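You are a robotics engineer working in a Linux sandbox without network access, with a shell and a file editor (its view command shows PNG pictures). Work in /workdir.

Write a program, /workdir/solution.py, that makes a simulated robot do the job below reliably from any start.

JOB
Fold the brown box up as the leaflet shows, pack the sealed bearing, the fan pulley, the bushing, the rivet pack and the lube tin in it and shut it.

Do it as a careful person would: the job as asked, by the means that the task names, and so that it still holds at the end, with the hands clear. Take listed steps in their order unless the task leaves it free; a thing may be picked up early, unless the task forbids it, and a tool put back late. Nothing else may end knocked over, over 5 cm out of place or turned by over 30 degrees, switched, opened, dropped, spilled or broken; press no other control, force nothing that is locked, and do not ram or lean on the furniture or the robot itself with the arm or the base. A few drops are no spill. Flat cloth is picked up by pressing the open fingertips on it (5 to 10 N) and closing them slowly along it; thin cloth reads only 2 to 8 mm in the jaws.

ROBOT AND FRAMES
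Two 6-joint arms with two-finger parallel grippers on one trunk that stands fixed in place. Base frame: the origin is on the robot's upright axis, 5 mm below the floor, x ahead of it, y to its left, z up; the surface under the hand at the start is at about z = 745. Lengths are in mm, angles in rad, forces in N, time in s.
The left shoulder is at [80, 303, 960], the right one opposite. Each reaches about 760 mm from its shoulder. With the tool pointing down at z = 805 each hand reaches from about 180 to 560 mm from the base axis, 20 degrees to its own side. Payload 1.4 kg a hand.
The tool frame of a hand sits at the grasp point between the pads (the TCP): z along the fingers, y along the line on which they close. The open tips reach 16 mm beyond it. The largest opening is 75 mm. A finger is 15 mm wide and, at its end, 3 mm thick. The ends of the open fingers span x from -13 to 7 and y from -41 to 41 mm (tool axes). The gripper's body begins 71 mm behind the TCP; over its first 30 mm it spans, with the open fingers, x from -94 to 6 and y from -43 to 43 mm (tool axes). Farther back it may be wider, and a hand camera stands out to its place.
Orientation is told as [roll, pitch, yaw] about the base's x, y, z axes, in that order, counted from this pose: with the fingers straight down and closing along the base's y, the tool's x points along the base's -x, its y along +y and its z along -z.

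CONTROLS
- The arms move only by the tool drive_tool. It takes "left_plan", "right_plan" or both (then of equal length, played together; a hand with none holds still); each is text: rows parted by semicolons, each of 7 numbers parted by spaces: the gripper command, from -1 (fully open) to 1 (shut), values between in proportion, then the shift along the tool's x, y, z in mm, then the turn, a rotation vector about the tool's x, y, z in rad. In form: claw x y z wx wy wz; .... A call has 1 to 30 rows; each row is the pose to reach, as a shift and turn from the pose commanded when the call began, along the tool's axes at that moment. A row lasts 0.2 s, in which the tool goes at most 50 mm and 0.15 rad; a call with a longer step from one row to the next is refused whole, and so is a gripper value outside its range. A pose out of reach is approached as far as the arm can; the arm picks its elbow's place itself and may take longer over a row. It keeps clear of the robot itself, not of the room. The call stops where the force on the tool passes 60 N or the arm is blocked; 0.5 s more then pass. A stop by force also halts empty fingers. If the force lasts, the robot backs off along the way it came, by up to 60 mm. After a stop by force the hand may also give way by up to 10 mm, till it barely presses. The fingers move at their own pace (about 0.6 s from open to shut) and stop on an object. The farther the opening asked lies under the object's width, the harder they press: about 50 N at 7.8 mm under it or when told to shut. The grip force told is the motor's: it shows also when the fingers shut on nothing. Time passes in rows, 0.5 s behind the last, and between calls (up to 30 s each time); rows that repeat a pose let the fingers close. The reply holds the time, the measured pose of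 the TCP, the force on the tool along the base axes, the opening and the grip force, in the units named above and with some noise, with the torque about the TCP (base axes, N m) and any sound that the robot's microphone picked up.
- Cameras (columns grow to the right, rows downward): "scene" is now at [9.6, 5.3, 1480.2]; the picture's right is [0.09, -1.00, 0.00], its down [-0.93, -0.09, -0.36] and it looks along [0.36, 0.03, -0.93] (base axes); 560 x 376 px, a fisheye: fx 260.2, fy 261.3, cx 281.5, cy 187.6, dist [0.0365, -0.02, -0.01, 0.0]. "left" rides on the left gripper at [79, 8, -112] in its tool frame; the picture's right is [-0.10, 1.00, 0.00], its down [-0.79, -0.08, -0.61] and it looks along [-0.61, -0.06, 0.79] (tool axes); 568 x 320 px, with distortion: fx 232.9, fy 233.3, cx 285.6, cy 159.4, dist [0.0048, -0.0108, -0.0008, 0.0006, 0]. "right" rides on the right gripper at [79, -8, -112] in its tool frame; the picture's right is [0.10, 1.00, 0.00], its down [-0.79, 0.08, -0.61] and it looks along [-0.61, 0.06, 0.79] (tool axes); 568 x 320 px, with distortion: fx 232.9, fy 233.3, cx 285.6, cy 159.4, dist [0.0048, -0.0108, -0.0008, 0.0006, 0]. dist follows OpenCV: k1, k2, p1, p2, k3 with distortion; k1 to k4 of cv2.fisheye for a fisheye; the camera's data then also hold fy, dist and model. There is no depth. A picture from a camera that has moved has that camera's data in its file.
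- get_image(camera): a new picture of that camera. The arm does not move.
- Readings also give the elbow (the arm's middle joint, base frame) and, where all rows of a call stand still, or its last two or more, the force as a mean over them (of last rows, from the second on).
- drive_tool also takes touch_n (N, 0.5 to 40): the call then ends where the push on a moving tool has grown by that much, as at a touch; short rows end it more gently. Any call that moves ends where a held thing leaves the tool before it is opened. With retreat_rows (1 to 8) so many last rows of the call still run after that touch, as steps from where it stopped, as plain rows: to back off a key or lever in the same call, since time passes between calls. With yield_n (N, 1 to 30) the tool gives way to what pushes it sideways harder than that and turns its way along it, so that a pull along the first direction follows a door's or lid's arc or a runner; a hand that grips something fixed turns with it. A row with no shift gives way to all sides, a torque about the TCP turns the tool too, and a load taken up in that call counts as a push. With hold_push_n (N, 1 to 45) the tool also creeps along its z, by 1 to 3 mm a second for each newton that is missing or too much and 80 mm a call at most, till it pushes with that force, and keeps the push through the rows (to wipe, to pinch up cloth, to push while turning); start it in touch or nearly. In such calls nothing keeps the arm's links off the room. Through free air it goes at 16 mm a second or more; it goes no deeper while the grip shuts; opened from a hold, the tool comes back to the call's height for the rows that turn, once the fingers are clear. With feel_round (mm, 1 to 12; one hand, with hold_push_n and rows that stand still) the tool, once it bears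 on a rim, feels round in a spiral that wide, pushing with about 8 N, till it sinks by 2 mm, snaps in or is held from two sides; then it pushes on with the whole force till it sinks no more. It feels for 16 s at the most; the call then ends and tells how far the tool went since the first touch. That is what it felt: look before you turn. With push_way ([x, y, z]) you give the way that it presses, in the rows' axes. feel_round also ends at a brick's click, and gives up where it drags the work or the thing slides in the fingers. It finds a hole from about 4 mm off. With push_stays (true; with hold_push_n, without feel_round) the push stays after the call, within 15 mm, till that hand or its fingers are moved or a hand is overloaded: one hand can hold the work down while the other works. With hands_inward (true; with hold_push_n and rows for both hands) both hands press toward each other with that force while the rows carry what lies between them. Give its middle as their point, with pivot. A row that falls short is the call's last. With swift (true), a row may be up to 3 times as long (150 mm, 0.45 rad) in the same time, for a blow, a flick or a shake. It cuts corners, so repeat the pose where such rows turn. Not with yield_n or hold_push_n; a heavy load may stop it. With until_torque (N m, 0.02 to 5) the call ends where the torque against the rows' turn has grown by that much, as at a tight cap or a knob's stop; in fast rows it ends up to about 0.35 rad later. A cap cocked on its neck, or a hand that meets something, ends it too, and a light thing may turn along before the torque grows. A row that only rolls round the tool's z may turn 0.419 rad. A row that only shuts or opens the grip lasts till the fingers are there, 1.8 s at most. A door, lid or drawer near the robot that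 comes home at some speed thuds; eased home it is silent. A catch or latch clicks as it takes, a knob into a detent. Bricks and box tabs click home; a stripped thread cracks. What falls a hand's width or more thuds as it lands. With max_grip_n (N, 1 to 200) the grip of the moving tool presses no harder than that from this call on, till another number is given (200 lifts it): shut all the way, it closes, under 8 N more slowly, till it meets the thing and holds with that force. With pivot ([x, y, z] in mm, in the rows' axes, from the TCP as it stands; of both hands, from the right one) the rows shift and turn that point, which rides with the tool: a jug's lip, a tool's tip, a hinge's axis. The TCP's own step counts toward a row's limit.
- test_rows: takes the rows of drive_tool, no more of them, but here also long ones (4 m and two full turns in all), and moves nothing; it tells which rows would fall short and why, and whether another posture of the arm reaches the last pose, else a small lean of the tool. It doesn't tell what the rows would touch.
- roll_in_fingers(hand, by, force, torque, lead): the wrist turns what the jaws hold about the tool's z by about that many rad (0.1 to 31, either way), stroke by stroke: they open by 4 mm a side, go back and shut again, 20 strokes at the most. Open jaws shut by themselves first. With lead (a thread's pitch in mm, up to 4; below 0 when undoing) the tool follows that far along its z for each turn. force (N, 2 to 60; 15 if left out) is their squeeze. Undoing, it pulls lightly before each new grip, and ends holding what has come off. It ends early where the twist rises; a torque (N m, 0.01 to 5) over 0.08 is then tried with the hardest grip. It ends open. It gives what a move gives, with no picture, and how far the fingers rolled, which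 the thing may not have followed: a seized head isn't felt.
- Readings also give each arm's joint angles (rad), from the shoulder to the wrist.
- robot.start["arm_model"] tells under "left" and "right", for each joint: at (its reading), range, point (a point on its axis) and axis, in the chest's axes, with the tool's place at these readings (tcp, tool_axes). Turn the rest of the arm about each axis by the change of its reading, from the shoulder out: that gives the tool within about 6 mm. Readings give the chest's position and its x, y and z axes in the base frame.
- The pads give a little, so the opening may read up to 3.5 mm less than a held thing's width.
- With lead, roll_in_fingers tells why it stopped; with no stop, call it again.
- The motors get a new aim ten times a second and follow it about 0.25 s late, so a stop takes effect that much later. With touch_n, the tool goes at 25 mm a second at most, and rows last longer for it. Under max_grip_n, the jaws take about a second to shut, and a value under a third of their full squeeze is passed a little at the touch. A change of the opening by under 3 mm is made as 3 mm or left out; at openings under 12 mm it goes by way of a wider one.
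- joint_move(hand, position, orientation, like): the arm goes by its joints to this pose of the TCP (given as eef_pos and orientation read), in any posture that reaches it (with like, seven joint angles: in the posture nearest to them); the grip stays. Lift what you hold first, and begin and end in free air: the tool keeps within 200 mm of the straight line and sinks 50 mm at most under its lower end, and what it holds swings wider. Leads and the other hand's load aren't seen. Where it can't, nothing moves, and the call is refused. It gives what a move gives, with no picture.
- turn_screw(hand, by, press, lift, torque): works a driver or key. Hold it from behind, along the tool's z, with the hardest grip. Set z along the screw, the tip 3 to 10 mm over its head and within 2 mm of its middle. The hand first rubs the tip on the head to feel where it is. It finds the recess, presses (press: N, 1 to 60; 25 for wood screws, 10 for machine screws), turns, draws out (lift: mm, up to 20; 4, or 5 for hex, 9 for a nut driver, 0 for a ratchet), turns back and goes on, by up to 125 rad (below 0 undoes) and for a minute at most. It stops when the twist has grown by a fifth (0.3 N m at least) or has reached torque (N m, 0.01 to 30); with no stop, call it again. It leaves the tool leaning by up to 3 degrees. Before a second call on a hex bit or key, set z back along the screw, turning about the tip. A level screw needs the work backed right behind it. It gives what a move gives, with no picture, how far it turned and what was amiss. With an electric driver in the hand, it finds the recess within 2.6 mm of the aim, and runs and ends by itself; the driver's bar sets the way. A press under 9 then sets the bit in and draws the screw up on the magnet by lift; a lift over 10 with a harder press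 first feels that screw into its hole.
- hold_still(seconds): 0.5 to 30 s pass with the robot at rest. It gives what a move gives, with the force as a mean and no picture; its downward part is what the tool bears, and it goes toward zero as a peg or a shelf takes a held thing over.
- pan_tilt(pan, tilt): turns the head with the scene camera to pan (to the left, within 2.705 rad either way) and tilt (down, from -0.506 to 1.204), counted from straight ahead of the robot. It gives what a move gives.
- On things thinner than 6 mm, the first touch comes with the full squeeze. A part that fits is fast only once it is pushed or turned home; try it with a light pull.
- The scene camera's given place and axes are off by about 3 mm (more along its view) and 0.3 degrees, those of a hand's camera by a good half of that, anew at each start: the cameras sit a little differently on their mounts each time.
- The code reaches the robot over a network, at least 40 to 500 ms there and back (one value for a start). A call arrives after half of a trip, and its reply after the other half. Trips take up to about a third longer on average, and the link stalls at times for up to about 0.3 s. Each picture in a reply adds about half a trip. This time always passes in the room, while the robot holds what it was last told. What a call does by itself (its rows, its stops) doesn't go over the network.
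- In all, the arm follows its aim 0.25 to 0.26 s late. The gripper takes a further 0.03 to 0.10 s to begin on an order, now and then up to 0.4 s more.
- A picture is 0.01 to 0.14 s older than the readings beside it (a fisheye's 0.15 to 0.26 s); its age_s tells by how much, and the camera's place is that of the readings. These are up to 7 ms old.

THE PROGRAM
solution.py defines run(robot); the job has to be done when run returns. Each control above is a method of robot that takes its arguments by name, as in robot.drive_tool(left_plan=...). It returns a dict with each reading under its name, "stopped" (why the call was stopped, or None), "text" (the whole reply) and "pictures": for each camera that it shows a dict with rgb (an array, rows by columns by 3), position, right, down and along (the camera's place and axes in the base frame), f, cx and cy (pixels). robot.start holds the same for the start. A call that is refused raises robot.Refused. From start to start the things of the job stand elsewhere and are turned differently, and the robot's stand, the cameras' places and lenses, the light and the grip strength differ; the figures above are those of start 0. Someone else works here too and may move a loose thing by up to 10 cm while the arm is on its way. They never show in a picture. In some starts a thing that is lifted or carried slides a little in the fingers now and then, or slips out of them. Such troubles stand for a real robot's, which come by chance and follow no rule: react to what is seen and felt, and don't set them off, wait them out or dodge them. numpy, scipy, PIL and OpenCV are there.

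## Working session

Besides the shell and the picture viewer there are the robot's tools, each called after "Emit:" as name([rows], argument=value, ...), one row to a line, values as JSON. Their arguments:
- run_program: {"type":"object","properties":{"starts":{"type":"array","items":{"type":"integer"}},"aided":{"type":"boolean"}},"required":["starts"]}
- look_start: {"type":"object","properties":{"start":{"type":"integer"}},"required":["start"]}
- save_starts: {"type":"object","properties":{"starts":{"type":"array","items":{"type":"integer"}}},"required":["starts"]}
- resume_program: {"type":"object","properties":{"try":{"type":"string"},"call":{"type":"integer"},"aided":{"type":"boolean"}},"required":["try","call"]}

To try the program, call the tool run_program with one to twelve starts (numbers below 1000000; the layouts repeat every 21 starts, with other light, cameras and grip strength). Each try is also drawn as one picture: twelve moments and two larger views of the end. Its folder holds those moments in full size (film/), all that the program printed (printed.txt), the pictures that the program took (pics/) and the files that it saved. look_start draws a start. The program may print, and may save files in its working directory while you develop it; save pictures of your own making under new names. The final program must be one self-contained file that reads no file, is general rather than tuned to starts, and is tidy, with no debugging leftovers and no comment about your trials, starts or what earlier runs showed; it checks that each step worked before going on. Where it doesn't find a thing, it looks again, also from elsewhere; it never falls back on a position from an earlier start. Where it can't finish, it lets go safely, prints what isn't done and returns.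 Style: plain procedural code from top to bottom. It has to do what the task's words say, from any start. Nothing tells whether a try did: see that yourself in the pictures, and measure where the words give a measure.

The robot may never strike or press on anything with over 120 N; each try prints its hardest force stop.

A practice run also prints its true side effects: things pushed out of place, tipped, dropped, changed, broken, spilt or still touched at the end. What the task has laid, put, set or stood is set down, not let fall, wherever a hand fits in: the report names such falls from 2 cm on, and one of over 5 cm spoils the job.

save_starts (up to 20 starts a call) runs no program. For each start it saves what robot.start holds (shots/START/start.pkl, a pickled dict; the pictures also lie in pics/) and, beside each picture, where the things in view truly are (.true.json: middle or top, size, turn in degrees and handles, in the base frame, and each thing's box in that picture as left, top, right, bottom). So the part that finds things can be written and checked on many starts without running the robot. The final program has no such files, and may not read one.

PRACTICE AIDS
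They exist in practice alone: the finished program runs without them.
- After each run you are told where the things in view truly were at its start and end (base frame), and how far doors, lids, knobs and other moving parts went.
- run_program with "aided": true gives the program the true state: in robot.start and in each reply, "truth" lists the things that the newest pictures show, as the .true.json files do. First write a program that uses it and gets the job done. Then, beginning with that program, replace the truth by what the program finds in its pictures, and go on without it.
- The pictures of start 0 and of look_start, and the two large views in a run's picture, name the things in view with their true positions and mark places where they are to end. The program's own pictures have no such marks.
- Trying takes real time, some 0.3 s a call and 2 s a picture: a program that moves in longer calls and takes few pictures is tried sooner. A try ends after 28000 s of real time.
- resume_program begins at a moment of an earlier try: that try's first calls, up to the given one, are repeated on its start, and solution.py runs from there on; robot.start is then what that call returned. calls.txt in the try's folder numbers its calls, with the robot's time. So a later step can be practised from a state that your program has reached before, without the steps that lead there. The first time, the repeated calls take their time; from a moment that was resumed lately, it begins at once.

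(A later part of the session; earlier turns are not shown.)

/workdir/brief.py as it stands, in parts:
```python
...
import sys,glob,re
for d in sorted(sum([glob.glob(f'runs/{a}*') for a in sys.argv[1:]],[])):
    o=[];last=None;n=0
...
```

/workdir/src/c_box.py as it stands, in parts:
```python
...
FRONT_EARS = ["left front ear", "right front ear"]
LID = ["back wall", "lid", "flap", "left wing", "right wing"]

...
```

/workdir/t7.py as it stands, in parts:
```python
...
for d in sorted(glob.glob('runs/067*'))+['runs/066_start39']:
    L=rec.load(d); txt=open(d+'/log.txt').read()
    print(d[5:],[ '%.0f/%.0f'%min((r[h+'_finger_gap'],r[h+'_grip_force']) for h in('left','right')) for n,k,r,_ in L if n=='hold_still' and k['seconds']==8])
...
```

```bash
cd /workdir && sed -n 1,37p dev.py; sed -n 58,75p dev.py; cat tips.py rec.py; cat src/b_arm.py
```

```text
import glob,os,pickle
D=os.path.dirname(os.path.abspath(__file__))
for f in sorted(glob.glob(D+'/src/*.py')): exec(compile(open(f).read(),f,'exec'))
np.set_printoptions(suppress=True,precision=1,linewidth=200)
SH={'left side':'Ls','right side':'Rs','left front ear':'Lfe','right front ear':'Rfe','left back ear':'Lbe','right back ear':'Rbe','front wall':'F','wall top':'T','inner wall':'I','back wall':'B','lid':'Lid','lid flap':'Fl','left lid wing':'Lw','right lid wing':'Rw'}
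MY={v:k.replace('lid flap','flap').replace('lid wing','wing') for k,v in SH.items()}
def tr(r):
    o={}
    for t in r.get('truth',[]):
        if 'now' in t and t['name'][10:] in SH: o[SH[t['name'][10:]]]=t['now']
        if t['name']=='brown box': o['box']=(*t['centre'],t['yaw'],t['tilt'])
    return o
_seen={}
def trs(r,all=False):
    o=[]
    for k,v in sorted(tr(r).items()):
        v=tuple(int(a) for a in v) if k=='box' else round(v)
        if all or np.abs(np.subtract(_seen.get(k,0),v)).max()>(2 if k=='box' else 1): o.append(f'{k}={v}'.replace(' ','')); _seen[k]=v
    return ' '.join(o)
LOGF=None
def out(*a):
    t=' '.join(' '.join(str(v).split()).replace('[ ','[').replace(', ',',') for v in a)
    if LOGF: LOGF.write(t+'\n'); LOGF.flush()
    else: print(t)
log=lambda *a:out(*[np.array(v) if isinstance(v,list) and v and isinstance(v[0],np.floating) else v for v in a])
def show(a,tag='',t=vec(7,0,16)):
    p,R=tool_pose(a); c,Rb=box_pose()
    I=lambda v:','.join('%d'%round(x) for x in v)
    out(' ',tag,'tip',I(Rb.T@(p+R@t-c)),'F',I(Rb.T@np.array(world.last.get(a.hand+'_contact_force',[0,0,0]))),trs(world.last))
import zlib
def dump(): return zlib.compress(pickle.dumps({k:v for k,v in vars(world).items() if k not in('robot','last')}),1)
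def undump(b): world.full_strokes=[]; vars(world).setdefault('edge_push',6.); vars(world).setdefault('locked',False); vars(world).update(pickle.loads(zlib.decompress(b) if b[0]==0x78 else b))
def checkpoint(what):
    if LOGF: open(f'ck_{world.robot.n}.pkl','wb').write(dump())
    out('##',world.robot.n,what,'t%d'%world.robot.t)
def restore(rb,run,n):
    undump(open(glob.glob(f'{D}/runs/{run}*/ck_{n}.pkl')[0],'rb').read()); world.robot=rb; rb.n=n
TRUE={}; THINGS={}; FRESH={}; world.clicks=0
def note_truth(r):
    t=tr(r); TRUE.update(t); THINGS.update({t['name']:t for t in r.get('truth',[])})
    if r.get('pictures'): FRESH.update(t)
    else: FRESH.clear()
def part_error(p): return 'err %s'%(p.centre[:2]-THINGS[p.name]['centre'][:2]).round() if p.name in THINGS else ''
_est={}
def compare(q):
    o=[]
    for k,n in MY.items():
        g=round(world.x[crease(n)]/DEG); t=round(FRESH[k]) if k in FRESH else None; g0,t0=_est.get(k,(0,0))
        if abs(g-g0)>2 or t is not None and abs(t-t0)>3: o.append(f'{k}{g}'+(f'({t})' if t is not None and abs(t-g)>2 else '')); _est[k]=g,t0 if t is None else t
    p=world.x[POSE]*[1,1,1/DEG]
    if np.abs(p-_est.get('p',0)).max()>4: o.append('@%d,%d,%d'%tuple(p.round())); _est['p']=p
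    if 'box' in FRESH:
        v=FRESH['box']; e=np.r_[world.x[BOX][:3]-v[:3],wrap(world.x[BOX][3]-v[3]*DEG)/DEG]
        if np.abs(e-_est.get('e',99)).max()>3.5: o.append('err%d,%d,%d,%d'%tuple(e.round())); _est['e']=e
    if o or q<.8: out(' L%d'%world.robot.n,'%.2f'%q,*o)
"""fingertip places in the box frame for logged calls: tips.py RUN a:b (call numbers)"""
import sys,glob,rec
from dev import *
d=sorted(glob.glob(f'runs/{sys.argv[1]}*'))[-1]; L=rec.load(d)
I=lambda v:','.join('%.0f'%x for x in v)
for rng in sys.argv[2:]:
  a,b=[int(v) for v in rng.split(':')]
  for n,k,r,note in L[1:]:
    i=note['n']
    if i>b: break
    if 'world' in note: undump(note['world'])
    for arm in getattr(world,'arms',[]):
        if 'left_eef_pos' in r: read_arm(arm,r)
        if arm.hand+'_plan' in k:
            rows=k[arm.hand+'_plan'].split(';'); row=np.array(rows[-1].split(),float); p,R=chain(arm,arm.command)[:2]
            arm.command=solve_joints(arm,p+R@row[1:4],R@rot(row[4:]))
            if i<a: continue
            p,R=tool_pose(arm); c,Rb=box_pose(); t=[Rb.T@(p+R@vec(1+6*np.sign(-R[2,0]),s*arm.read_gap/2,16)-c) for s in(-1,1)]
            print(i,arm.hand[0],len(rows),*['%s,%.1f'%(I(v[:2]),v[2]) for v in t],'gap',arm.read_gap,arm.read_grip,'F',I(Rb.T@r[arm.hand+'_contact_force']),'lead',I(Rb.T@(chain(arm,arm.command)[0]-arm.read_p)),trs(r))
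    if n=='get_image' and i>=a: print(i,'look',k['camera'],world.x[BOX][:3],trs(r))
import pickle,time
class Rec:
    def __init__(s,robot):
        s.r=robot; s.start=robot.start; s.Refused=robot.Refused; s.f=open('log.pkl','wb'); s.note={}; s.n=0; s.t=0
        pickle.dump(('start',{},robot.start,{}),s.f)
    def __getattr__(s,name):
        fn=getattr(s.r,name)
        def g(**k):
            t=time.time(); r=fn(**k); s.n+=1; s.t=r.get('time',s.t)
            pickle.dump((name,k,r,dict(s.note,wall=time.time()-t,n=s.n)),s.f); s.f.flush(); s.note={}
            return r
        return g
def load(d):
    L=[]
    with open(d+'/log.pkl','rb') as f:
        while True:
            try: L.append(pickle.load(f))
            except EOFError: return L
# ---------------------------------------------------------------- arm model

JOINTS = [0, 1, 3, 4, 5, 6]
SHOULDER = vec(60, 300, 0)                              # the left one, from the chest
SHOULDER_OUT, UPPER_ARM, FOREARM, FOREARM_BEND, WRIST = 20, 264, 252.2, 0.2402, 74
WRIST_TO_TCP = vec(44, 0, 166.3)
LINK_MASS = vec(0.1, 1.4, 1.0, 0.45, 0.35, 0.9)
STIFFNESS = vec(80, 80, 80, 10, 10, 10)                 # N m per rad of command lead
FRICTION = vec(7, 5, 9, 13, 17, 12) * 1e-3              # lead that sets an unloaded joint moving
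LOAD_FRICTION = vec(2, 2.4, 2.2, 12, 12, 12) * 1e-3     # more lead per N m of load
LASH_TORQUE = vec(0.3, 0.3, 0.3, 0.1, 0.1, 0.1)
NO_FORCE = np.zeros(6)                                  # a force, and the tool point it acts at

# An arm's calibration: joint zeros, flex, backlash, shoulder shift and tilt, camera mount.
ZERO, FLEX, LASH, SHIFT, TILT, MOUNT = (slice(0, 6), slice(6, 12), slice(12, 18), slice(18, 21),
                                        slice(21, 24), slice(24, 30))
CAL_MEAN = np.r_[np.zeros(6), -1e-3 * vec(1, 1, 1, 5, 5, 5), np.full(6, -1e-3), np.zeros(12)]
CAL_SPREAD = np.r_[vec(20, 20, 20, 45, 45, 45) * 1e-3, vec(0.5, 0.5, 0.6, 3, 3, 3) * 1e-3,
                   np.full(6, 1e-3), 12, 10, 8, 0.015, 0.015, 1e-4, 1.8, 1.8, 2.0, np.full(3, 0.004)]


def make_arm(start, hand, first_index):
    side = 1 if hand == "left" else -1
    arm = SimpleNamespace(
        hand=hand, side=side, cal=slice(first_index, first_index + len(CAL_MEAN)),
        shoulder=np.array(start["chest position"]) + SHOULDER * [1, side, 1],
        limits=np.array(start["arm_model"][hand]["range"])[JOINTS],
        extra=np.zeros((2, 6)), gap=75.0, way=np.zeros(6), load=None)
    arm.limits[1, 0] = -0.58                            # farther back, the upper arm meets the trunk
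    read_arm(arm, start)
    arm.command = arm.q.copy()
    return arm


def chain(arm, q):
    """Nominal tool position and axes, joint points and joint axes."""
    q1, q2, q3, q4, q5, q6 = np.moveaxis(q, -1, 0)
    out, across = blend(EX, EY, -arm.side * q1), blend(EY, -EX, -arm.side * q1)
    shoulder = arm.shoulder + SHOULDER_OUT * out
    elbow = shoulder + UPPER_ARM * blend(EZ, out, q2)
    wrist = elbow + FOREARM * blend(EZ, out, q2 + q3 - FOREARM_BEND)
    ahead = blend(EZ, out, q2 + q3 + q4)
    under = cross(across, ahead)
    hand = wrist + WRIST * ahead
    z = blend(ahead, across, arm.side * (q5 - np.pi / 2))
    x = blend(under, cross(z, under), -arm.side * q6)
    R = np.stack([x, cross(z, x), z], -1)
    points = np.stack([arm.shoulder + 0 * out, shoulder, elbow, wrist, hand - 58 * under, hand], -2)
    axes = np.stack([0 * out - arm.side * EZ, across, across, across, -arm.side * under,
                     -arm.side * z], -2)
    return hand + R @ WRIST_TO_TCP, R, points, axes


def solve_joints(arm, p, R):
    """Nominal inverse kinematics; a pose beyond the reach gives an elbow bent the wrong way."""
    hand = p - R @ WRIST_TO_TCP - arm.shoulder
    heading = np.arctan2(hand[..., 1], hand[..., 0])
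    out, across = blend(EX, EY, heading), blend(EY, -EX, heading)
    x, z = R[..., 0], R[..., 2]
    slope = np.pi - np.arctan2(dot(z, out), -z[..., 2])
    ahead = blend(EZ, out, slope)
    under = cross(across, ahead)
    wrist = hand - WRIST * ahead - SHOULDER_OUT * out
    cosine = (dot(wrist, wrist) - UPPER_ARM ** 2 - FOREARM ** 2) / (2 * UPPER_ARM * FOREARM)
    bend = np.arccos(np.clip(cosine, -1, 1)) - np.maximum(cosine - 1, 0)
    q2 = np.arctan2(dot(wrist, out), wrist[..., 2]) \
        - np.arctan2(FOREARM * np.sin(bend), UPPER_ARM + FOREARM * np.cos(bend))
    q3 = bend + FOREARM_BEND
    return np.stack([-arm.side * heading, q2, q3, slope - q2 - q3,
                     np.pi / 2 + arm.side * np.arcsin(np.clip(dot(z, across), -1, 1)),
                     -arm.side * np.arctan2(dot(x, cross(z, under)), dot(x, under))], -1)


def joint_loads(arm, q, force=NO_FORCE):
    """Motor torques that bear the arm's weight, and those that exert a force at the fingertips."""
    p, R, points, axes = chain(arm, q)
    centres = (points[..., [1, 1, 2, 5, 5, 5], :] + points[..., [1, 2, 3, 5, 5, 5], :]) / 2
    centres[..., 5, :] += R @ vec(12, 0, 45)
    outer = np.triu(np.ones((6, 6))) * LINK_MASS
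    weight = 9.81e-3 * cross(axes, outer @ centres - outer.sum(1)[:, None] * points)[..., 2]
    contact = (p + apply(R, force[..., 3:]))[..., None, :]
    return weight, 1e-3 * dot(cross(axes, contact - points), force[..., None, :3])


def strain(arm, q, push):
    """How near a push comes to the command lead at which the robot takes the arm for blocked."""
    lead = push / STIFFNESS
    return np.maximum(np.abs(lead).max(-1) / 0.29, norm(chain(arm, q + lead)[0] - chain(arm, q)[0]) / 160)


def joint_error(cal, torque):
    """True minus read joint angles."""
    return cal[..., ZERO] + cal[..., FLEX] * torque + cal[..., LASH] * np.tanh(torque / LASH_TORQUE)


def true_chain(arm, q, cal=None):
    """Tool position, tool axes and joint points in the room, for true joint angles."""
    cal = world.x[arm.cal] if cal is None else cal
    p, R, points, _ = chain(arm, q)
    tilt, origin = rot(cal[..., TILT]), arm.shoulder + cal[..., SHIFT]
    return (apply(tilt, p - arm.shoulder) + origin, tilt @ R,
            (points - arm.shoulder) @ inverse(tilt) + origin[..., None, :])


def true_joints_for(arm, p, R):
    cal = world.x[arm.cal]
    back = rot(-cal[TILT])
    return solve_joints(arm, apply(back, p - cal[SHIFT] - arm.shoulder) + arm.shoulder, back @ R)


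def motor_torque(arm):
    return joint_loads(arm, arm.q)[0] + STIFFNESS * (arm.command - arm.q)


def true_joints(arm):
    return arm.q + joint_error(world.x[arm.cal], motor_torque(arm))


def tool_pose(arm):
    return true_chain(arm, true_joints(arm))[:2]


def tool_point(arm, point):
    p, R = tool_pose(arm)
    return p + R @ point


def read_arm(arm, reply):
    arm.read_p = np.array(reply[arm.hand + "_eef_pos"])
    arm.read_R = Rotation.from_euler("xyz", reply[arm.hand + "_orientation"]).as_matrix() @ TOOL_DOWN
    arm.q = solve_joints(arm, arm.read_p, arm.read_R)
    arm.read_gap = reply[arm.hand + "_finger_gap"]
    arm.read_grip = reply[arm.hand + "_grip_force"]
```

```bash
cd /workdir && export OMP_NUM_THREADS=1; python tips.py 069_start42 58:69 96:104; echo; python tips.py 069_start48 54:65
```

```text
58 r 7 -162,-25,7.5 -87,-24,9.6 gap 74.9 0.1 F 0,1,1 lead -1,1,-7 box=(442,-243,746,20,0)
59 r 8 -165,-21,-5.2 -90,-20,-3.9 gap 74.9 0.0 F 2,-0,26 lead -98,35,-24 
60 r 1 -166,-21,-5.9 -91,-20,-4.1 gap 74.9 0.1 F 4,3,27 lead -98,27,-23 
61 r 1 -166,-21,-5.9 -91,-19,-4.2 gap 74.6 0.1 F 6,3,27 lead -101,27,-24 
62 r 1 -166,-21,-5.9 -92,-19,-3.5 gap 74.2 0.0 F 9,3,28 lead -101,27,-25 
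63 r 5 -163,-21,-5.9 -102,-19,-4.2 gap 61.0 8.8 F 4,2,31 lead -97,28,-25 box=(432,-247,746,19,0)
64 r 2 -157,-23,-5.2 -96,-21,-3.1 gap 60.5 6.1 F -9,2,38 lead -44,26,-35 box=(436,-247,746,19,0)
65 r 9 -93,-23,2.2 -49,-23,-0.7 gap 44.2 0.1 F -5,0,27 lead -24,23,-40 box=(495,-230,746,17,0)
66 r 6 -94,-23,19.4 -46,-23,1.1 gap 50.6 0.0 F -3,1,23 lead 1,10,-49 box=(498,-230,746,18,0)
67 r 7 -155,-25,27.1 -83,-24,7.6 gap 74.6 0.1 F 3,0,-0 lead 5,-1,4 box=(470,-244,746,14,0)
68 r 4 -152,-27,75.8 -80,-26,57.4 gap 74.6 0.1 F 1,-0,-1 lead 0,-6,12 
69 look scene [ 445.  -244.   746.8] 
96 r 7 -161,-2,7.2 -86,-2,9.1 gap 74.9 0.1 F 0,0,1 lead -2,1,-8 box=(494,-249,746,8,0)
97 r 8 -164,0,-5.6 -89,-0,-3.7 gap 74.9 0.0 F 2,1,25 lead -94,-8,-31 
98 r 5 -157,-0,-5.5 -93,-1,-3.7 gap 63.6 9.7 F 2,0,26 lead -95,-7,-31 box=(490,-250,746,8,0)
99 r 3 -147,-2,-4.8 -85,-3,-2.7 gap 62.6 19.5 F -6,-1,34 lead -33,-12,-43 box=(497,-251,746,7,0)
100 r 9 -65,-13,-1.0 -19,-16,0.6 gap 45.6 1.9 F -6,-0,19 lead -32,0,-39 Ls=2 box=(579,-255,746,6,0)
101 r 7 -64,-13,13.3 -18,-16,1.0 gap 47.8 0.1 F -2,-2,18 lead -26,5,-49 Ls=0 box=(582,-255,746,6,0)
102 r 7 -154,-3,27.1 -82,-3,8.1 gap 74.9 0.0 F 3,0,-0 lead 6,1,6 box=(522,-252,746,4,0)
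103 r 4 -155,-2,76.7 -83,-2,57.4 gap 74.9 0.0 F 0,-0,-2 lead 3,-0,13 
104 look scene [ 496.6 -251.3  746.8] 

54 r 7 -81,-31,9.2 -156,-29,6.2 gap 75.1 0.1 F 1,-0,1 lead -2,-3,-14 box=(477,45,733,-24,0)
55 r 8 -88,-32,-8.4 -163,-32,-9.7 gap 74.7 0.0 F 3,2,27 lead -46,-117,-79 
56 r 1 -88,-32,-7.6 -162,-32,-9.0 gap 74.7 0.0 F 3,2,28 lead -42,-108,-78 
57 r 1 -88,-32,-7.4 -162,-32,-8.8 gap 74.7 0.2 F 2,-0,27 lead -40,-101,-77 
58 r 1 -88,-32,-7.8 -163,-32,-9.3 gap 74.7 0.0 F 4,2,28 lead -42,-110,-80 
59 r 5 -95,-32,-7.9 -161,-32,-9.4 gap 65.9 13.3 F 2,0,28 lead -40,-110,-80 box=(471,47,733,-24,0)
60 r 1 -95,-33,-8.6 -161,-33,-10.0 gap 65.9 13.3 F -5,0,28 lead -13,-116,-77 
61 r 9 -47,-39,-9.1 -106,-38,-5.5 gap 58.8 14.8 F -4,-2,31 lead -30,-100,-88 Ls=6 box=(518,18,733,-25,0)
62 r 6 -46,-39,-8.2 -100,-37,12.1 gap 57.0 14.6 F -1,-4,31 lead -21,-67,-97 Ls=28
63 r 7 -83,-26,7.9 -155,-26,27.9 gap 74.7 0.1 F 2,3,1 lead 2,7,14 Ls=9 box=(486,42,733,-25,0)
64 r 4 -82,-25,57.3 -154,-24,76.1 gap 74.7 0.0 F -0,-0,-2 lead 7,2,20 
65 look scene [476.2  45.2 736.6] 
```

```bash
cd /workdir && cat > strokes.py <<'E'
"""strokes.py RUN..: per panel, the true angle of each stroke (e=edge stroke) and the inner tip's inward drift"""
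import sys,glob,re
H={'left side':(0,-101.5),'right side':(0,101.5),'inner wall':(1,-139.5),'left wing':(0,-96.5),'right wing':(0,96.5),'flap':(1,312.6)}
K={'left side':'Ls','right side':'Rs','inner wall':'I','left wing':'Lw','right wing':'Rw','flap':'Fl'}
for d in sorted(sum([glob.glob(f'runs/{a}*') for a in sys.argv[1:]],[])):
    o=[];name=None;T={};e=''
    for l in open(d+'/log.txt'):
        w=l.split()
        if not w: continue
        T.update(re.findall(r'(\w+)=(-?\d+)',l))
        if w[0]=='##':
            n=' '.join(w[4:-1])
            if n in H and w[2]!='lock' and n!=name: name=n; o.append('|'+K[n])
        if w[0]=='edge': e='e'
        if w[0]=='pinch':
            tip=[int(v) for v in w[w.index('tip')+1].split(',')]; k,h=H[name]; drift=(h-tip[k])*(1 if h>0 else -1)-int(w[1])
            a=int(T.get(K[name],0))+(int(T.get('T',0)) if K[name]=='I' else 0)
            o.append('%s%d'%(e,a)+('(%d)'%drift if abs(drift)>9 else '')); e=''
    print(d[5:8]+d[14:],*o)
E
python strokes.py 066 067 069
```

```text
06632 |Ls e43(10) 65 103 118 140 |Rs e42(20) 62 79 110 134 |I e61 |Lw e49(13) 79 157 |Rw e54(15) 85 157 |Fl e58 93 97
06633 |Ls e6(-26) e47(-18) 70 102 122 139 |Rs e16 46 49(-12) 23(-20) 21(-47) 21(-99)
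06639 |Rs e20(-9) 65 101 121 141 |Ls e18 61 96 117 138 |I e14 |Lw e48(-20) 77(-9) 151 |Rw e22 76 155 |Fl e51(-14) 97 100
06643 |Rs e45 65 98 114 138 |Ls e17 60 94 115 136 |I e62 |Lw e19 74 156 |Rw e48(-12) 78 156 |Fl e56 91 97
06649 |Ls e4 e44(-14) 57(-20) 95 117 137 |Rs e2 e6(-16) e7(-15) e46(-11) 60(-17) 105 135 |I e9 e9(-11) e17 |Lw e6(-17) e54(-15) 100 150 |Rw e0 0 0 0 e5 7 5 e52(-11) 103 152 |Fl e48(-14) 94 100
06733 |Ls e42(-20) 59(-9) 84 108 117 140(-10) |Rs e16(-10) 59 65 111 137 |I e57 |Lw e14 55(-12) 99 149 |Rw e13 52(-12) 99 158 |Fl e21 95 95
06735 |Ls e30(38) e39(34) 56 73 100 116(10) 143(20) |Rs e36(19) 57 71 79 98 134 |I e52(30) |Lw e30(65) 59 84 114 160(9) |Rw e11(47) 63(12) 86(9) 162(9) |Fl e47(24) 72 89
06736 |Rs e17 65 92 114 117 138 |Ls e41(-12) 55(-13) 69(-13) 97 117 122 139(-9) |I e58 |Lw e14 e59(-16) 106 156 |Rw e12 e62(-13) 106 157 |Fl e52 95 97
06737 |Ls e47 63 72 92 110 118 143 |Rs e43 66 86 111 145 |I e64 |Lw e56 82 154 |Rw e58 86 116 164 |Fl e55 80 87
06738 |Ls e17(-11) 59 75 110 115 137 |Rs e42 60 72 110 138 |I e62 |Lw e52 92 155 158 158 158 158 156
06741 |Ls e38(12) 56 71 97 116 141 |Rs e39 60 76 110 140 |I e60 |Lw e48(15) 74 87 156 |Rw e57 84 160 |Fl e57 90 97
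06743 |Rs e45 59 73 99 114 138 |Ls e44 61 77 106 117 138 |I e22 |Lw e54 83 160 |Rw e21 73 108 154 |Fl e55 92 90
06942 |Ls e0(36) e0(64) e0(64) e0(66) e0(70) e0(67)
06944 |Ls e40(-11) e54(-14) 63(-13) 87 105 119 138 |Rs e4 4 4 4 4 e40(-15) 49(-13) 65 110 134 |I e1(-10) e11 |Lw e0 e0 0 0 e0 e6 e6(-11) e6(13) e8(-20) e8(-26) e8(-26) e8(-25) e8(-24) e8(-25) e8(-22) e10(-20) e12(-19) e12(-26) e12(-27) e12(-25) e14(-22) e14(-20) e16(-19) e18(-18) e18(-20) e17(-20) e17(-26) e17(-27) e17(-22) e17(-24) e18(-16) e20(-20) 62(-18) 90(-11) 141(-14) |Rw e3 e5 e7 7 e8 e9 e11 50 99 159 |Fl e7(-17) e10(-19) e13(-17) e14(-17) e16(-16) 66(-10) 91
06946 |Rs e9 e49(-10) 61(-12) 97 121 140 |Ls e4 6 e16(-15) 53(-11) 69(-12) 108 136 |I e1 e1 e0 e2 e3(-11) e3(-13) |Lw e5(-11) e10 e11 56 93 159 |Rw e0 e0(-16) e0(-15) e6(-16) e10(-18) 52(-17) 98 155(-10) |Fl e7(-17) e11(-15) e56(-15) 96 99
06947 |Ls e5 e46(-13) 61 76(-9) 105 114 138 |Rs e14 58 87 114 134 |I e12 |Lw e14 59(-10) 99 155 |Rw e5(-12) e10(-17) e14(-20) e16(-15) e17(-15) e19(-15) e20(-15) 92(-9) 160 |Fl e16(-10) 87 97
06948 |Ls e28(38) e38(34) e42(32) 54(17) 64(13) 75(14) 96(18) 110(36) 140(35) |Rs e5(35) e31(46) e37(52) 46(18) 58(20) 66(23) 76(25) 87(20) 123(17) |I e46(44) |Lw e0(94) e17(96) e2(89) e2(82) e19(101) e18(103) e18(101) 5(64) e22(98) e21(103) 6(83) e20(99) e19(100) e19(101) e20(100) 23(84) e24(98) 26(79) e30(93) e32(94) 37(73) 44(58) 48(62) 55(53) 59(65) 54(88) 47(56) |Rw e34(64) 58(25) 74(17) 157(13) |Fl e39(43) 65(17) 93(21)
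06951 |Ls e46 62 79 106 117 139 |Rs e48 66 83 105 118 141 |I e63 |Lw e48(-14) 76 110 159 |Rw e57 84 118 162 |Fl e57 86 93
06952 |Rs e48 69 80 103 142 |Ls e46 63 78 90 107 116 139 |I e22 |Lw e56 82 156 |Rw e59 89 156 |Fl e59 90 101
06955 |Ls e29(41) e36(37) 53 65 80 95 111(18) 137(15) |Rs e28(41) 47(11) 63 77 96(11) 133(11) |I e47(39) |Lw e31(66) 56(12) 80 107(13) 157(16) |Rw e31(72) 57(29) 78(18) 115(19) 163(26) |Fl e43(33) 71 93
```

```bash
cd /workdir && sed -n "/^## 118 /,/^## 203 /p" runs/069_start44/log.txt | cut -c1-130 | head -24; echo ...; sed -n "/^## 363 /,/^## 767 /p" runs/069_start44/log.txt | grep -v "^ press\|^ tight\|^ down"| cut -c1-150 | head -90
```

```text
## 118 fold the right side t271
slide [410. -80. -3.]
choose slide the box l [0.0,0.0,-1.0,0.2] 0.99
L128 0.90 @408,-78,-2
plan fold the right side r [25.0,-1.0,0.2] [] 0.7
 edge [np.float64(66.92085567038073),61.0,10.3] tip 84,-23,-4 F 7,1,26 Lfe=0 Ls=82 Rs=21 box=(400,-77,748,-2,0)
 pinch 19 [np.float64(66.92085567038073),50.5] want 43 tip 89,-22,0 F 4,2,22 Rs=4
L141 0.88 Rs12(4)
 pinch 20 [66.8,47.2] want 57 tip 81,-24,0 F 2,1,24 
 pinch 20 [65.8,46.4] want 58 tip 82,-23,0 F 2,1,25 
 pinch 20 [65.2,45.9] want 57 tip 82,-22,1 F 3,0,24 
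 pinch 20 [63.8,47.5] want 57 tip 84,-22,1 F 2,1,24 
L173 0.89 Rs9(5)
 edge [63.4,60.1,11.0] tip 85,-22,-5 F 8,1,27 Rs=23
 pinch 20 [63.4,48.6] want 53 tip 97,-20,0 F 7,2,21 Rs=40
L183 0.86 Rs27(16)
 pinch 24 [62.4,46.9] want 76 tip 91,-19,1 F 6,1,17 Rs=49 box=(393,-76,748,-3,0)
L191 0.82 Rs36(24) @400,-77,-3 err10,-2,1,0
 pinch 28 [65.5,47.2] want 95 tip 82,-19,1 F 7,0,20 Rs=65 box=(386,-74,748,-4,0)
L199 0.78 Rs44(32) @390,-74,-4
L203 0.84 @384,-73,-4 err6,-1,1,0
## 203 fold the right side t452
...
## 363 lift the inner wall t902
plan lift the inner wall r [0.0,-1.0,0.2] [] 0.99
 edge [np.float64(66.90419972704325),61.0,11.1] tip -3,-129,-3 F -1,-8,31 I=14 Rbe=91 Rs=78 T=13 box=(403,-117,748,-2,0)
 pinch 14 [np.float64(66.90419972704325),55.4] want 52 tip -2,-136,1 F -3,-4,29 I=0 T=1
L376 0.89 I7(0)
## 380 lift the inner wall t937
plan lift the inner wall r [0.0,-1.0,0.2] [] 0.99
 edge [66.1,63.3,10.7] tip -2,-126,-3 F -1,-8,31 I=13 T=13
 pinch 14 [66.1,54.4] want 60 tip -1,-132,2 F -1,-4,28 I=0 T=11
L393 0.84 T0(11) I29(0) @410,-120,-2
## 397 fold the front wall t971
plan raise the front wall r [-25.0,-1.0,0.2] [0.0,70.0,1.0,0.6] 0.76
L402 0.73 @408,-131,-2 err4,-15,1,0
 under tip 25,-174,3 F 2,-2,-2 
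 clamp 2.4 tip 25,-160,28 F -2,2,3 I=13 T=28
0.7 F=22 I=10 | 0.6 F=43 T=26 | 0.8 F=64 I=8 Lfe=81 Ls=76 T=24
POOR 0.68
L414 0.71 Rfe92(83) Rbe59(91) F48(35) Rw4 @407,-143,-2 err4,-27,1,0
L420 0.86 F28(35) @411,-119,-1 err8,-3,1,1
## 420 fold the front wall t1032
plan raise the front wall r [-25.0,-1.0,0.2] [0.0,70.0,1.0,0.6] 0.77
 under tip 25,-155,42 F 4,-2,-1 F=35 I=3 Lfe=78 T=13
 clamp 2.4 tip 25,-146,52 F 0,3,0 F=33 I=8 T=18
0.7 F=55 I=3 T=14 | 0.8 F=67 Lfe=82 | 0.9 F=83 I=0 Lfe=87 Rfe=88 T=12
L437 0.81 F48 @408,-128,-1 err5,-11,1,1
L443 0.87 F41(46) @410,-119,-1 err7,-2,1,1
## 443 lock the inner wall t1092
plan roll the inner wall over r [40.0,-1.0,0.0] [0.0,115.0,1.6,0.3] 0.7
L448 0.80
 squeeze tip [-33. 8. 49.] rail [47. 4. 130.] gap 0.0 43.8 F [-1. -2. 28.] [94.3,72.2,5.2,81.2] (404.0,-117.0,748.0,-2.0,0)
L463 0.88 Ls78(81) F48(54) T-2(41) I71(8)
## 463 lock the inner wall t1148
plan roll the inner wall over r [40.0,-1.0,0.0] [0.0,115.0,1.6,0.3] 0.7
L468 0.83 err2,1,1,0
 squeeze tip [-32. 7. 13.] rail [47. 4. 95.] gap 19.9 49.8 F [-3. -3. 7.] [88.8,92.7,68.1,89.9] (404.0,-117.0,748.0,-2.0,0)
L503 0.89 F52(55) T30(54) I74(44) err6,-1,1,0
## 503 lock the inner wall t1276
plan roll the inner wall over r [40.0,-1.0,0.0] [0.0,115.0,1.6,0.3] 0.7
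 squeeze tip [-34. 6. 50.] rail [46. 3. 131.] gap 0.0 43.7 F [-2. -2. 28.] [90.9,72.8,23.7,87.3] (404.0,-117.0,748.0,-1.0,0)
L522 0.88 T26(54)
## 522 lock the inner wall t1330
plan roll the inner wall over r [40.0,-1.0,0.0] [0.0,115.0,1.6,0.3] 0.7
 squeeze tip [-34. 5. 50.] rail [46. 2. 131.] gap 0.0 39.7 F [-1. -2. 27.] [89.7,71.2,32.8,89.4] (404.0,-117.0,748.0,-1.0,0)
L541 0.88 T29(54)
## 541 lock the inner wall t1385
plan roll the inner wall over r [40.0,-1.0,0.0] [0.0,115.0,1.6,0.3] 0.7
 squeeze tip [-33. 6. 49.] rail [47. 3. 130.] gap 0.0 43.1 F [-2. -1. 27.] [91.0,73.3,22.4,87.5] (404.0,-118.0,748.0,-1.0,0)
## 560 lock the inner wall t1439
plan roll the inner wall over r [40.0,-1.0,0.0] [0.0,115.0,1.6,0.3] 0.7
 squeeze tip [-33. 13. 44.] rail [46. 8. 125.] gap 21.8 45.8 F [-4. -4. 24.] [91.0,20.1,95.7,84.1] (404.0,-118.0,748.0,-1.0,0)
L579 0.89 T29(42) I74(58)
## 579 lock the inner wall t1494
plan roll the inner wall over r [40.0,-1.0,0.0] [0.0,115.0,1.6,0.3] 0.7
 squeeze tip [-35. 10. 44.] rail [46. 5. 125.] gap 20.8 47.7 F [-4. -6. 25.] [90.9,-2.6,116.1,85.0] (404.0,-118.0,748.0,-1.0,0)
CUT stopped in row 2 (right hand): the held thing left the tool; the commanded pose is now the measured one
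CUT stopped in row 4 (right hand): the force on the tool passed its limit at 74 N (the readings are from after the stop); the commanded pose is now th
TROUBLE a move was cut short: stopped in row 4 (right hand): the force on the tool passed its limit at 74 N (the readings are from after the stop); th
L607 0.91 Rs78 Rbe90 T26 I70(67) Lw-3(0) Rw7 @411,-125,-1
## 607 lock the inner wall t1569
plan roll the inner wall over r [40.0,-1.0,0.0] [0.0,115.0,1.0,0.3] 0.7
L612 0.91 @406,-126,-1
CUT stopped in row 5 (right hand): the held thing left the tool; the commanded pose is now the measured one
 squeeze tip [-35. 10. 45.] rail [45. 5. 126.] gap 17.1 57.2 F [-2. -5. 26.] [90.9,1.3,116.6,84.2] (402.0,-124.0,748.0,-1.0,0)
CUT stopped in row 5 (right hand): the held thing left the tool; the commanded pose is now the measured one
CUT stopped in row 3 (right hand): the force on the tool passed its limit at 65 N (the readings are from after the stop); the commanded pose is now th
TROUBLE a move was cut short: stopped in row 3 (right hand): the force on the tool passed its limit at 65 N (the readings are from after the stop); th
CUT row 3 (row 3: joint 4 at its end (1 is at the shoulder); short by 5.0 mm and 0.0 rad)
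L639 0.90 Lfe84 Rfe89(83) Lw-7(0) @408,-131,-1
## 639 lock the inner wall t1660
plan roll the inner wall over r [40.0,-1.0,0.0] [0.0,115.0,1.0,0.3] 0.7
CUT stopped in row 4 (right hand): the held thing left the tool; the commanded pose is now the measured one
 squeeze tip [-32. 9. 44.] rail [47. 5. 126.] gap 16.3 56.8 F [-2. -3. 25.] [90.8,2.8,119.8,84.3] (400.0,-130.0,748.0,-1.0,0)
CUT stopped in row 3 (right hand): the held thing left the tool; the commanded pose is now the measured one
HEARD heard: click,click
L674 0.88 Ls89 Rs89 Lfe90 Rfe90 F88 T82 I98
## 674 fold the left wing t1761
plan fold the left wing l [0.0,-1.0,0.2] [] 0.69
L677 0.72
short 1.8
 edge [65.8,46.5,0.1] tip -72,240,-2 F -6,0,30 F=90 Ls=89 T=80 box=(400,-130,748,-1,0)
 pinch 28 [65.8,46.4] want 46 tip -71,240,1 F -4,1,20 
POOR 0.69
L688 0.72 Lbe84(90) Lw12(1) Rw1
 edge [52.4,43.6,0.0] tip -76,243,0 F -9,-2,31 
 pinch 29 [52.4,43.0] want 67 tip -75,244,1 F -7,0,18 
L698 0.72 Lw15(0)
 pinch 29 [46.6,40.2] want 72 tip -75,243,1 F -7,0,18 
L706 0.73 Lw12(0)
 pinch 29 [45.1,43.0] want 67 tip -76,244,1 F -6,0,19 
L714 0.74 Lw7(0)
```

```bash
cd /workdir && sed -n 140,272p src/f_see.py; cat src/g_look.py
```

```text
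    """The number of the panel that the ray through each point meets first, or -1."""
    nearest, number = np.full(len(points), np.inf), np.full(len(points), -1)
    for name, (shift, R) in panel_frames(x).items():
        outline = x[SIZE] * PANELS[name].outline
        start, rays = (origin - shift) @ R, (points - origin) @ R
        depth = -start[2] / (rays[:, 2] + 1e-9)
        outward = cross(np.roll(outline, -1, 0) - outline, EZ)
        met = ((start + depth[:, None] * rays) @ outward.T <= dot(outline, outward)).all(1) \
            & (depth > 0) & (depth < nearest)
        nearest[met], number[met] = depth[met], PANELS[name].index
    return number


def visible_edges(view, x, pose):
    """The edge points that a view shows, with their pixels, normals and what lies beyond them."""
    origin = pose[0]
    middle, outward, normal = card_points(x, EDGE_POINTS + np.array([0 * EDGE_OUTWARD, EDGE_OUTWARD,
                                                                     0 * EDGE_OUTWARD + EZ]), EDGE_PANEL)
    outward, normal, ray = outward - middle, normal - middle, unit(middle - origin)
    away = unit(cross(ray, cross(outward, normal))) * np.sign(dot(ray, normal))[:, None]
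    face = CARD / 2 * np.sign(dot(away, normal))[:, None]
    points = middle + face * normal
    pixels = project(view, points, pose)
    tangent = project(view, points + cross(outward, normal), pose) - pixels
    across = unit(tangent[:, ::-1] * [1, -1])
    across *= np.sign(dot(across, project(view, points + away, pose) - pixels))[:, None]
    margin = (1.5 + 2.5 * norm(middle - origin) / view.picture["f"])[:, None] * away
    inner, outer, farther = (first_panel(origin, middle + k * margin, x) for k in (-0.7, 0.7, 1.6))
    seen = (inner == EDGE_PANEL) & (outer == farther) & (sample(view.hidden, pixels, 1) == 0)
    return SimpleNamespace(points=(EDGE_POINTS + face * EZ)[seen], panel=EDGE_PANEL[seen],
                           pixels=pixels[seen], across=across[seen], beyond=outer[seen])


def find_edges(view, edges, reach):
    """How many pixels outside each expected edge the picture shows one; NaN where it shows none."""
    steps = np.arange(-reach.max() - 3, reach.max() + 3.01, 0.5)
    spots = edges.pixels[:, None] + steps[:, None] * edges.across[:, None]
    warmth, red, hidden = sample(view.warmth, spots), sample(view.colour[..., 0], spots), \
        sample(view.hidden, spots, 1) > 0
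    usable = ~hidden[:, :-8] & ~hidden[:, 8:] & (np.abs(steps[4:-4]) <= reach[:, None] + 1)
    drop = warmth[:, :-8] - warmth[:, 8:]
    rim = usable & (drop > 0.13) & (warmth[:, :-8] > 0.18) & (edges.beyond < 0)[:, None]
    score = np.maximum(red[:, 2:-6] - red[:, 6:-2], 0) * rim
    best = np.clip(score.argmax(1), 1, score.shape[1] - 2)
    before, peak, after = (score[np.arange(len(best)), best + k] for k in (-1, 0, 1))
    offset = steps[best + 4] + 0.25 * (before - after) / np.minimum(before - 2 * peak + after, -1e-6)
    return np.where((peak > 4) & (peak >= np.maximum(before, after)) & (before * after > 0), offset, np.nan)


def fit_view(view):
    """Correct the state by the card edges in a view; returns the share of them that fit."""
    size = len(world.x)
    prior = np.diag(np.r_[np.zeros(size), VIEW_SPREAD ** 2])
    prior[:size, :size] = world.spread
    nudge = np.diag(0.01 * np.sqrt(prior.diagonal()) + 1e-7)
    start, change = np.r_[world.x, np.zeros(6)], np.zeros(size + 6)
    for limit in (32, 32, 20, 14, 8, 5, 3, 3):
        x = start + change
        edges = visible_edges(view, x[:size], camera_pose(view, x[:size], x[size:]))
        if len(edges.panel) < 15:
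            return 0.0
        moved = project(view, card_points(x + nudge, edges.points, edges.panel),
                        camera_pose(view, x + nudge, (x + nudge)[:, size:]))
        slope = dot(moved - edges.pixels, edges.across).T / nudge.diagonal()
        reach = np.clip(3 * np.sqrt(dot(slope @ prior, slope)), 3, limit)
        offset = find_edges(view, edges, reach)
        found = np.isfinite(offset)
        slope, scale = slope[found], reach[found] / 5
        wanted = offset[found] + slope @ change
        for _ in range(5):
            weight = 1 / (scale ** 2 + (wanted - slope @ change) ** 2) / 8
            gain = np.linalg.solve(np.eye(size + 6) + prior @ (slope.T * weight) @ slope, prior)
            change = gain @ (slope.T * weight) @ wanted
    fitting = np.abs(wanted - slope @ change) < 1.2
    share = fitting.sum() / max((edges.beyond < 0).sum(), 30)
    view.edges, view.offset = edges, offset  # DEV
    if share > 0.35 and fitting.mean() > 0.7:
        world.x, world.spread = (start + change)[:size], (gain + gain.T)[:size, :size] / 2
        return share
    return 0.0


def find_fingertips(views):
    """How many pixels off their expected places the fingertips are in these views, and how surely."""
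    view, arm = views[0], views[0].arm
    image = np.mean([np.log(item.colour.sum(-1)) for item in views], 0)
    found = []
    for side in (1, -1):
        corners = (TIP_CORNERS + EY * view.gap / 2) * [1, side, 1]
        pixels = lens(view.picture, (corners - arm.camera[0]) @ arm.camera[1])
        shape = np.ones((96, 96), np.float32)
        cv2.fillConvexPoly(shape, cv2.convexHull(np.int32(64 * (pixels - pixels[0]) + 760)), 0, shift=4)
        grid = np.stack(np.meshgrid(*[(np.arange(176) - 87.5) / 4] * 2), -1)
        match = cv2.matchTemplate(sample(image, pixels[0] + grid),
                                  cv2.GaussianBlur(shape, (0, 0), 4)[12:-12, 12:-12], cv2.TM_CCOEFF_NORMED)
        _, quality, _, best = cv2.minMaxLoc(match)
        found.append((corners[0], pixels[0] + (np.array(best) - 52) / 4, quality))
    return found


def fit_fingertips(views):
    """Correct a hand camera's mount by where it sees its own fingertips."""
    arm, picture = views[0].arm, views[0].picture
    for corner, pixel, quality in find_fingertips(views):
        if quality > 0.8:
            error = (world.x + np.vstack([0 * world.x, 1e-5 * np.eye(len(world.x))]))[:, arm.cal][:, MOUNT]
            local = apply(rot(-error[:, 3:]), (corner - arm.camera[0]) @ arm.camera[1] - error[:, :3])
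            expected = lens(picture, local)
            correct((expected[1:] - expected[0]).T / 1e-5, pixel - expected[0], 0.5)


def correct(slope, surprise, noise):
    """One Kalman step."""
    gain = world.spread @ slope.T @ np.linalg.inv(slope @ world.spread @ slope.T + noise ** 2 * np.eye(len(slope)))
    world.x = world.x + gain @ surprise
    world.spread = world.spread - gain @ slope @ world.spread


def begin(robot):
    world.robot, world.parts, world.leaflet, world.walls, world.clicks = robot, {}, [], [], 0
    world.doubts, world.mistakes, world.locked, world.tray_ready = {}, [], False, False
    world.packed, world.unmovable, world.edge_push, world.full_strokes = set(), set(), 6.0, []
    world.arms = [make_arm(robot.start, "left", 0), make_arm(robot.start, "right", len(CAL_MEAN))]
    world.x = np.r_[CAL_MEAN, CAL_MEAN, np.zeros(6), 430, 0, 744, 0, 1, np.zeros(len(PANELS))]
    world.spread = np.diag(np.r_[CAL_SPREAD, CAL_SPREAD, 3, 3, 4, np.full(3, 0.005), 8, 8, 8, 0.04, 0.015,
                                 np.full(len(PANELS), 1e-3)] ** 2)
    world.table, world.table_warmth = block((600, 0, table_height()), (300, 500, 0.1)), -0.1
    for arm in world.arms:
        picture, arm.table_warmth = robot.start["pictures"][arm.hand], -0.1
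        arm.camera = (picture["position"] - arm.read_p) @ arm.read_R, arm.read_R.T @ camera_axes(picture)
        arm.optics, arm.blind = dict(picture, rgb=None), make_view(picture, arm).gripper


# ---------------------------------------------------------------- looking

def hand_axes(closing, pitch=0.0, down=-EZ):
    """Tool axes with the jaws along a direction and the body leaning toward the camera's side."""
    z = blend(down, -cross(closing, down), pitch)
    return np.stack([cross(closing, z), closing + 0 * z, z], -1)


def everything_but(arm, *parts):
    return fixed_blocks() + card_blocks() + part_blocks(*parts) + [table_block()] + arm_blocks(other(arm))


def viewpoints(arm, targets, low, high, room):
    """Postures in free air near some points, with the share of these that the hand camera sees."""
    random = np.random.default_rng(1)
    count = 1500
    p = random.choice(targets, count) + random.uniform([-90, -90, low], [90, 90, high], (count, 3))
    R = rot(random.uniform(-0.6, 0.6, (count, 3)) * [1, 1, 0]) \
        @ hand_axes(blend(EY, -EX, random.uniform(-2.2, 2.2, count)), np.full(count, 0.25))
    q = true_joints_for(arm, p, R)
    good = np.nonzero(joint_margin(arm, q) > 0.15)[0]
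    good = good[clearance(arm, q[good], 75.0, everything_but(arm)) > room]
    local = ((targets - p[good, None]) @ R[good] - arm.camera[0]) @ arm.camera[1]
    seen = (sample(arm.blind, lens(arm.optics, local), 1) == 0) & (local[..., 2] > 0.5 * norm(local))
    return q[good], seen.mean(1)


def calibrate(arm, count=8):
    """Find an arm's errors from views of the flat blank in postures as unlike as can be."""
    rim = (np.abs(EDGE_POINTS[:, 0]) > 130) | (np.abs(EDGE_POINTS[:, 1] - 80) > 270)
    targets = card_points(world.x, EDGE_POINTS[rim][::4], EDGE_PANEL[rim][::4])
    views, visited = [], []
    while len(views) < count:
        if len(visited) > 2 * count:
            raise Failed("the %s camera does not show the blank" % arm.hand)
        q, seen = viewpoints(arm, targets, 50, 170, 35 if len(views) > 1 else 75)
        if not len(q):
            break
        novelty = np.min([norm((q - before) * [2, 2, 1.5, 1, 1, 0.6]) for before in visited] or [1], 0)
        visited.append(q[np.argmax(novelty * np.minimum(seen, 0.4 if len(views) > 1 else 1))])
        travel_joints(arm, visited[-1], 75.0)
        view = take_view(arm)
        if fit_view(view):
            views.append(view)
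    rest(arm)
    return views


def calibrate_arms():
    before = world.spread.copy()
    scene = take_view()
    fit_view(scene)
    taken = [calibrate(arm) for arm in world.arms]
    world.spread = before
    fit_view(scene)
    for views in filter(None, taken):
        fit_fingertips(views)
        log("cal", [round(fit_view(view), 2) for view in views])  # DEV


# ---------------------------------------------------------------- following the box

def slab_points():
    """Points round both faces of each panel: place, step to the next point, panel number."""
    found = []
    for item, face in product(PANELS.values(), (-1.2, 1.2)):
        for a, b in zip(item.outline, np.roll(item.outline, -1, 0)):
            count = int(norm(b - a) / 16) + 1
            found += [np.r_[a + k / count * (b - a) + face * EZ, (b - a) / count, item.index] for k in range(count)]
    found = np.array(found)
    return found[:, :3], found[:, 3:6], found[:, 6].astype(int)


SLAB_POINTS, SLAB_STEPS, SLAB_PANEL = slab_points()


def add_evidence(view):
    """Give a view its votes for and against card, and its brightness gradient."""
    usable = view.hidden + covered(view, part_blocks()) == 0
    votes, light = card_votes(view.warmth), cv2.GaussianBlur(np.log(view.colour.sum(-1) + 40), (0, 0), 0.7)
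    view.zoom, view.pose = 1 if view.arm else 2, camera_pose(view, world.x)
    view.votes = cv2.resize(np.where(view.over_table, votes, np.minimum(votes, 0)) * usable, None,
                            fx=view.zoom, fy=view.zoom)
    view.gradient = np.dstack(np.gradient(light)[::-1]) * usable[..., None]
    return view


def silhouette(view, points):
    """The pixels of a view's votes that the card covers."""
    local = (points - view.pose[0]) @ view.pose[1]
    ahead = local[:, 2] > 0.1 * norm(local)
    pixels = np.int32(16 * (view.zoom * (lens(view.picture, local[ahead]) + 0.5) - 0.5))
    mask = np.zeros(view.votes.shape, np.uint8)
    for corners in filter(len, np.split(pixels, np.nonzero(np.diff(SLAB_PANEL[ahead]))[0] + 1)):
        cv2.fillConvexPoly(mask, cv2.convexHull(corners), 1, shift=4)
    return mask


def support(views, states, names=()):
    """How well the views bear out each state, by the card's silhouette and by these panels' free edges."""
    points, scores = card_points(states, SLAB_POINTS, SLAB_PANEL), np.zeros(len(states))
    for view, k in product(views, range(len(states))):
        mask = silhouette(view, points[k])
        scores[k] += cv2.mean(view.votes, mask)[0] * cv2.countNonZero(mask)
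    for item in (PANELS[name] for name in names):
        free = (SLAB_PANEL == item.index) & ((SLAB_POINTS + SLAB_STEPS / 2 - item.hinge) @ item.outward > 1)
        ends = card_points(states, (SLAB_POINTS + SLAB_STEPS)[free], SLAB_PANEL[free])
        for view in views:
            a, b = project(view, points[:, free], view.pose), project(view, ends, view.pose)
            slope = dot(sample(view.gradient, np.linspace(a, b, 5)[1:]), unit(b - a)[..., ::-1] * [1, -1])
            strength = np.minimum(np.abs(slope) / 0.08, 1).mean(0) - 0.15 * (slope != 0).mean(0)
            scores += 2 * dot(strength, np.minimum(norm(b - a), 30))
    return scores


def fit_box(views):
    """Find the box's place and its doubtful angles; returns how well its outline then fits."""
    doubts, expected = world.doubts, world.x.copy()
    creases, spreads = [crease(name) for name in doubts], vec(*doubts.values())
    steps = np.eye(len(world.x))[POSE + creases] \
        * np.r_[1, 1, 0.4 * DEG, np.full(len(creases), DEG)][:, None]

    def improve(changes):
        states = world.x + np.vstack([0 * world.x, changes])
        surprise = np.log1p(((states - expected)[:, creases] / spreads) ** 2).sum(1)
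        best = np.argmax(support(views, states, doubts) - 50 * surprise - 3 * norm((states - expected)[:, BOX]))
        world.x = states[best]
        return best > 0

    def descend(moves, sizes):
        for size in sizes:
            while improve(size * np.vstack([moves, -moves])):
                pass

    descend(steps[:3], (12, 4, 1.5))
    for step, index, spread in zip(steps[3:], creases, spreads):
        changes = np.arange(-12 * spread, 12 * spread, 2.5 * DEG)
        improve(np.outer(changes[np.abs(world.x[index] + changes - 55 * DEG) < 65 * DEG] / DEG, step))
    descend(np.vstack([steps, np.diff(steps[3:], axis=0)]), (4, 1.5, 0.6))
    found, world.x[POSE] = world.x[POSE], expected[POSE]
    move_box(found)
    world.doubts, agreeing, count = {}, 0, 1
    for view in views:
        mask = silhouette(view, card_points(world.x, SLAB_POINTS, SLAB_PANEL))
        votes = (view.votes * (2.0 * mask - 1))[cv2.morphologyEx(mask, cv2.MORPH_GRADIENT, np.ones((13, 13))) > 0]
        agreeing, count = agreeing + votes.sum(), count + np.abs(votes).sum()
    return agreeing / count


def doubt_all():
    fixed = FRONT + FRONT_EARS + WALLS[:2] if world.locked else []
    world.doubts = {name: 7 * DEG for name in list(PANELS)[1:] if name not in fixed}


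def look(arm=None):
    """Bring the box's state up to date, with the head and one hand or with all three cameras."""
    views = [add_evidence(take_view(camera)) for camera in [None] + ([arm] if arm else world.arms)]
    for name in ("front wall", "back wall"):
        if 5 * DEG < angle_of(name) < 75 * DEG:
            world.doubts.setdefault(name, 4 * DEG)          # these go on sinking under their load
    quality = fit_box(views)
    if quality < 0.7:
        log("POOR %.2f" % quality)  # DEV
        doubt_all()
        quality = fit_box(views)
    compare(quality)  # DEV
    if quality < 0.5:
        raise Failed("the box does not look as it should")
    return views


def loose_parts():
    return [name for name in PARTS if name not in world.packed]


def search_parts():
    """Look for the missing parts with the head, then with the hands where it does not see the table."""
    spots = level_grid(vec(450, 0, table_height()), vec(360, 800), 40).reshape(-1, 3)
    spots = unseen = spots[off_table(spots) < 1]
    for arm in [None] + 4 * world.arms:
        if len(world.parts) == len(PARTS):
            return
        if arm:
            unseen = unseen if len(unseen) > 20 else spots
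            near = unseen[norm(unseen - arm.shoulder) < np.minimum(norm(unseen - other(arm).shoulder) + 50, 780)]
            q, seen = viewpoints(arm, near, 130, 260, 40) if len(near) else ([], [])
            if len(q):
                travel_joints(arm, q[seen.argmax()], 75.0)
        view = take_view(arm)
        scan_table(view, [name for name in PARTS if name not in world.parts])
        origin, R = camera_pose(view, world.x)
        unseen = unseen[(sample(view.hidden, project(view, unseen), 1) > 0) | (unit(unseen - origin) @ R[:, 2] < 0.5)]
        if arm:
            rest(arm)
    if len(world.parts) < len(PARTS):
        raise Failed("not found: " + ", ".join(name for name in PARTS if name not in world.parts))


def survey():
    """Find the blank, the table, the leaflet, the arms' errors and the parts."""
    for arm in world.arms:
        take_control(arm)
    for arm in world.arms:
        rest(arm)
    for pan in (-0.1, 0.5, -0.7):
        call("pan_tilt", pan=pan, tilt=1.08)
        views = []
        for arm in world.arms:
            travel_joints(arm, REST_JOINTS + [0.9, 0, 0, 0, 0, 0])
            views.append(take_view())
            rest(arm)
        if find_blank(*room_map(views)):
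            break
    else:
        raise Failed("not found: the flat box")
    find_furniture(*room_map(views))
    lid_side = np.sign(np.cos(world.x[POSE][2]))
    world.front_arm = world.arms[int(lid_side > 0)]
    world.work_pose = vec(435, -120 * lid_side, (90 - 93 * lid_side) * DEG)
    calibrate_arms()
    find_furniture(*room_map(views))
    search_parts()
```

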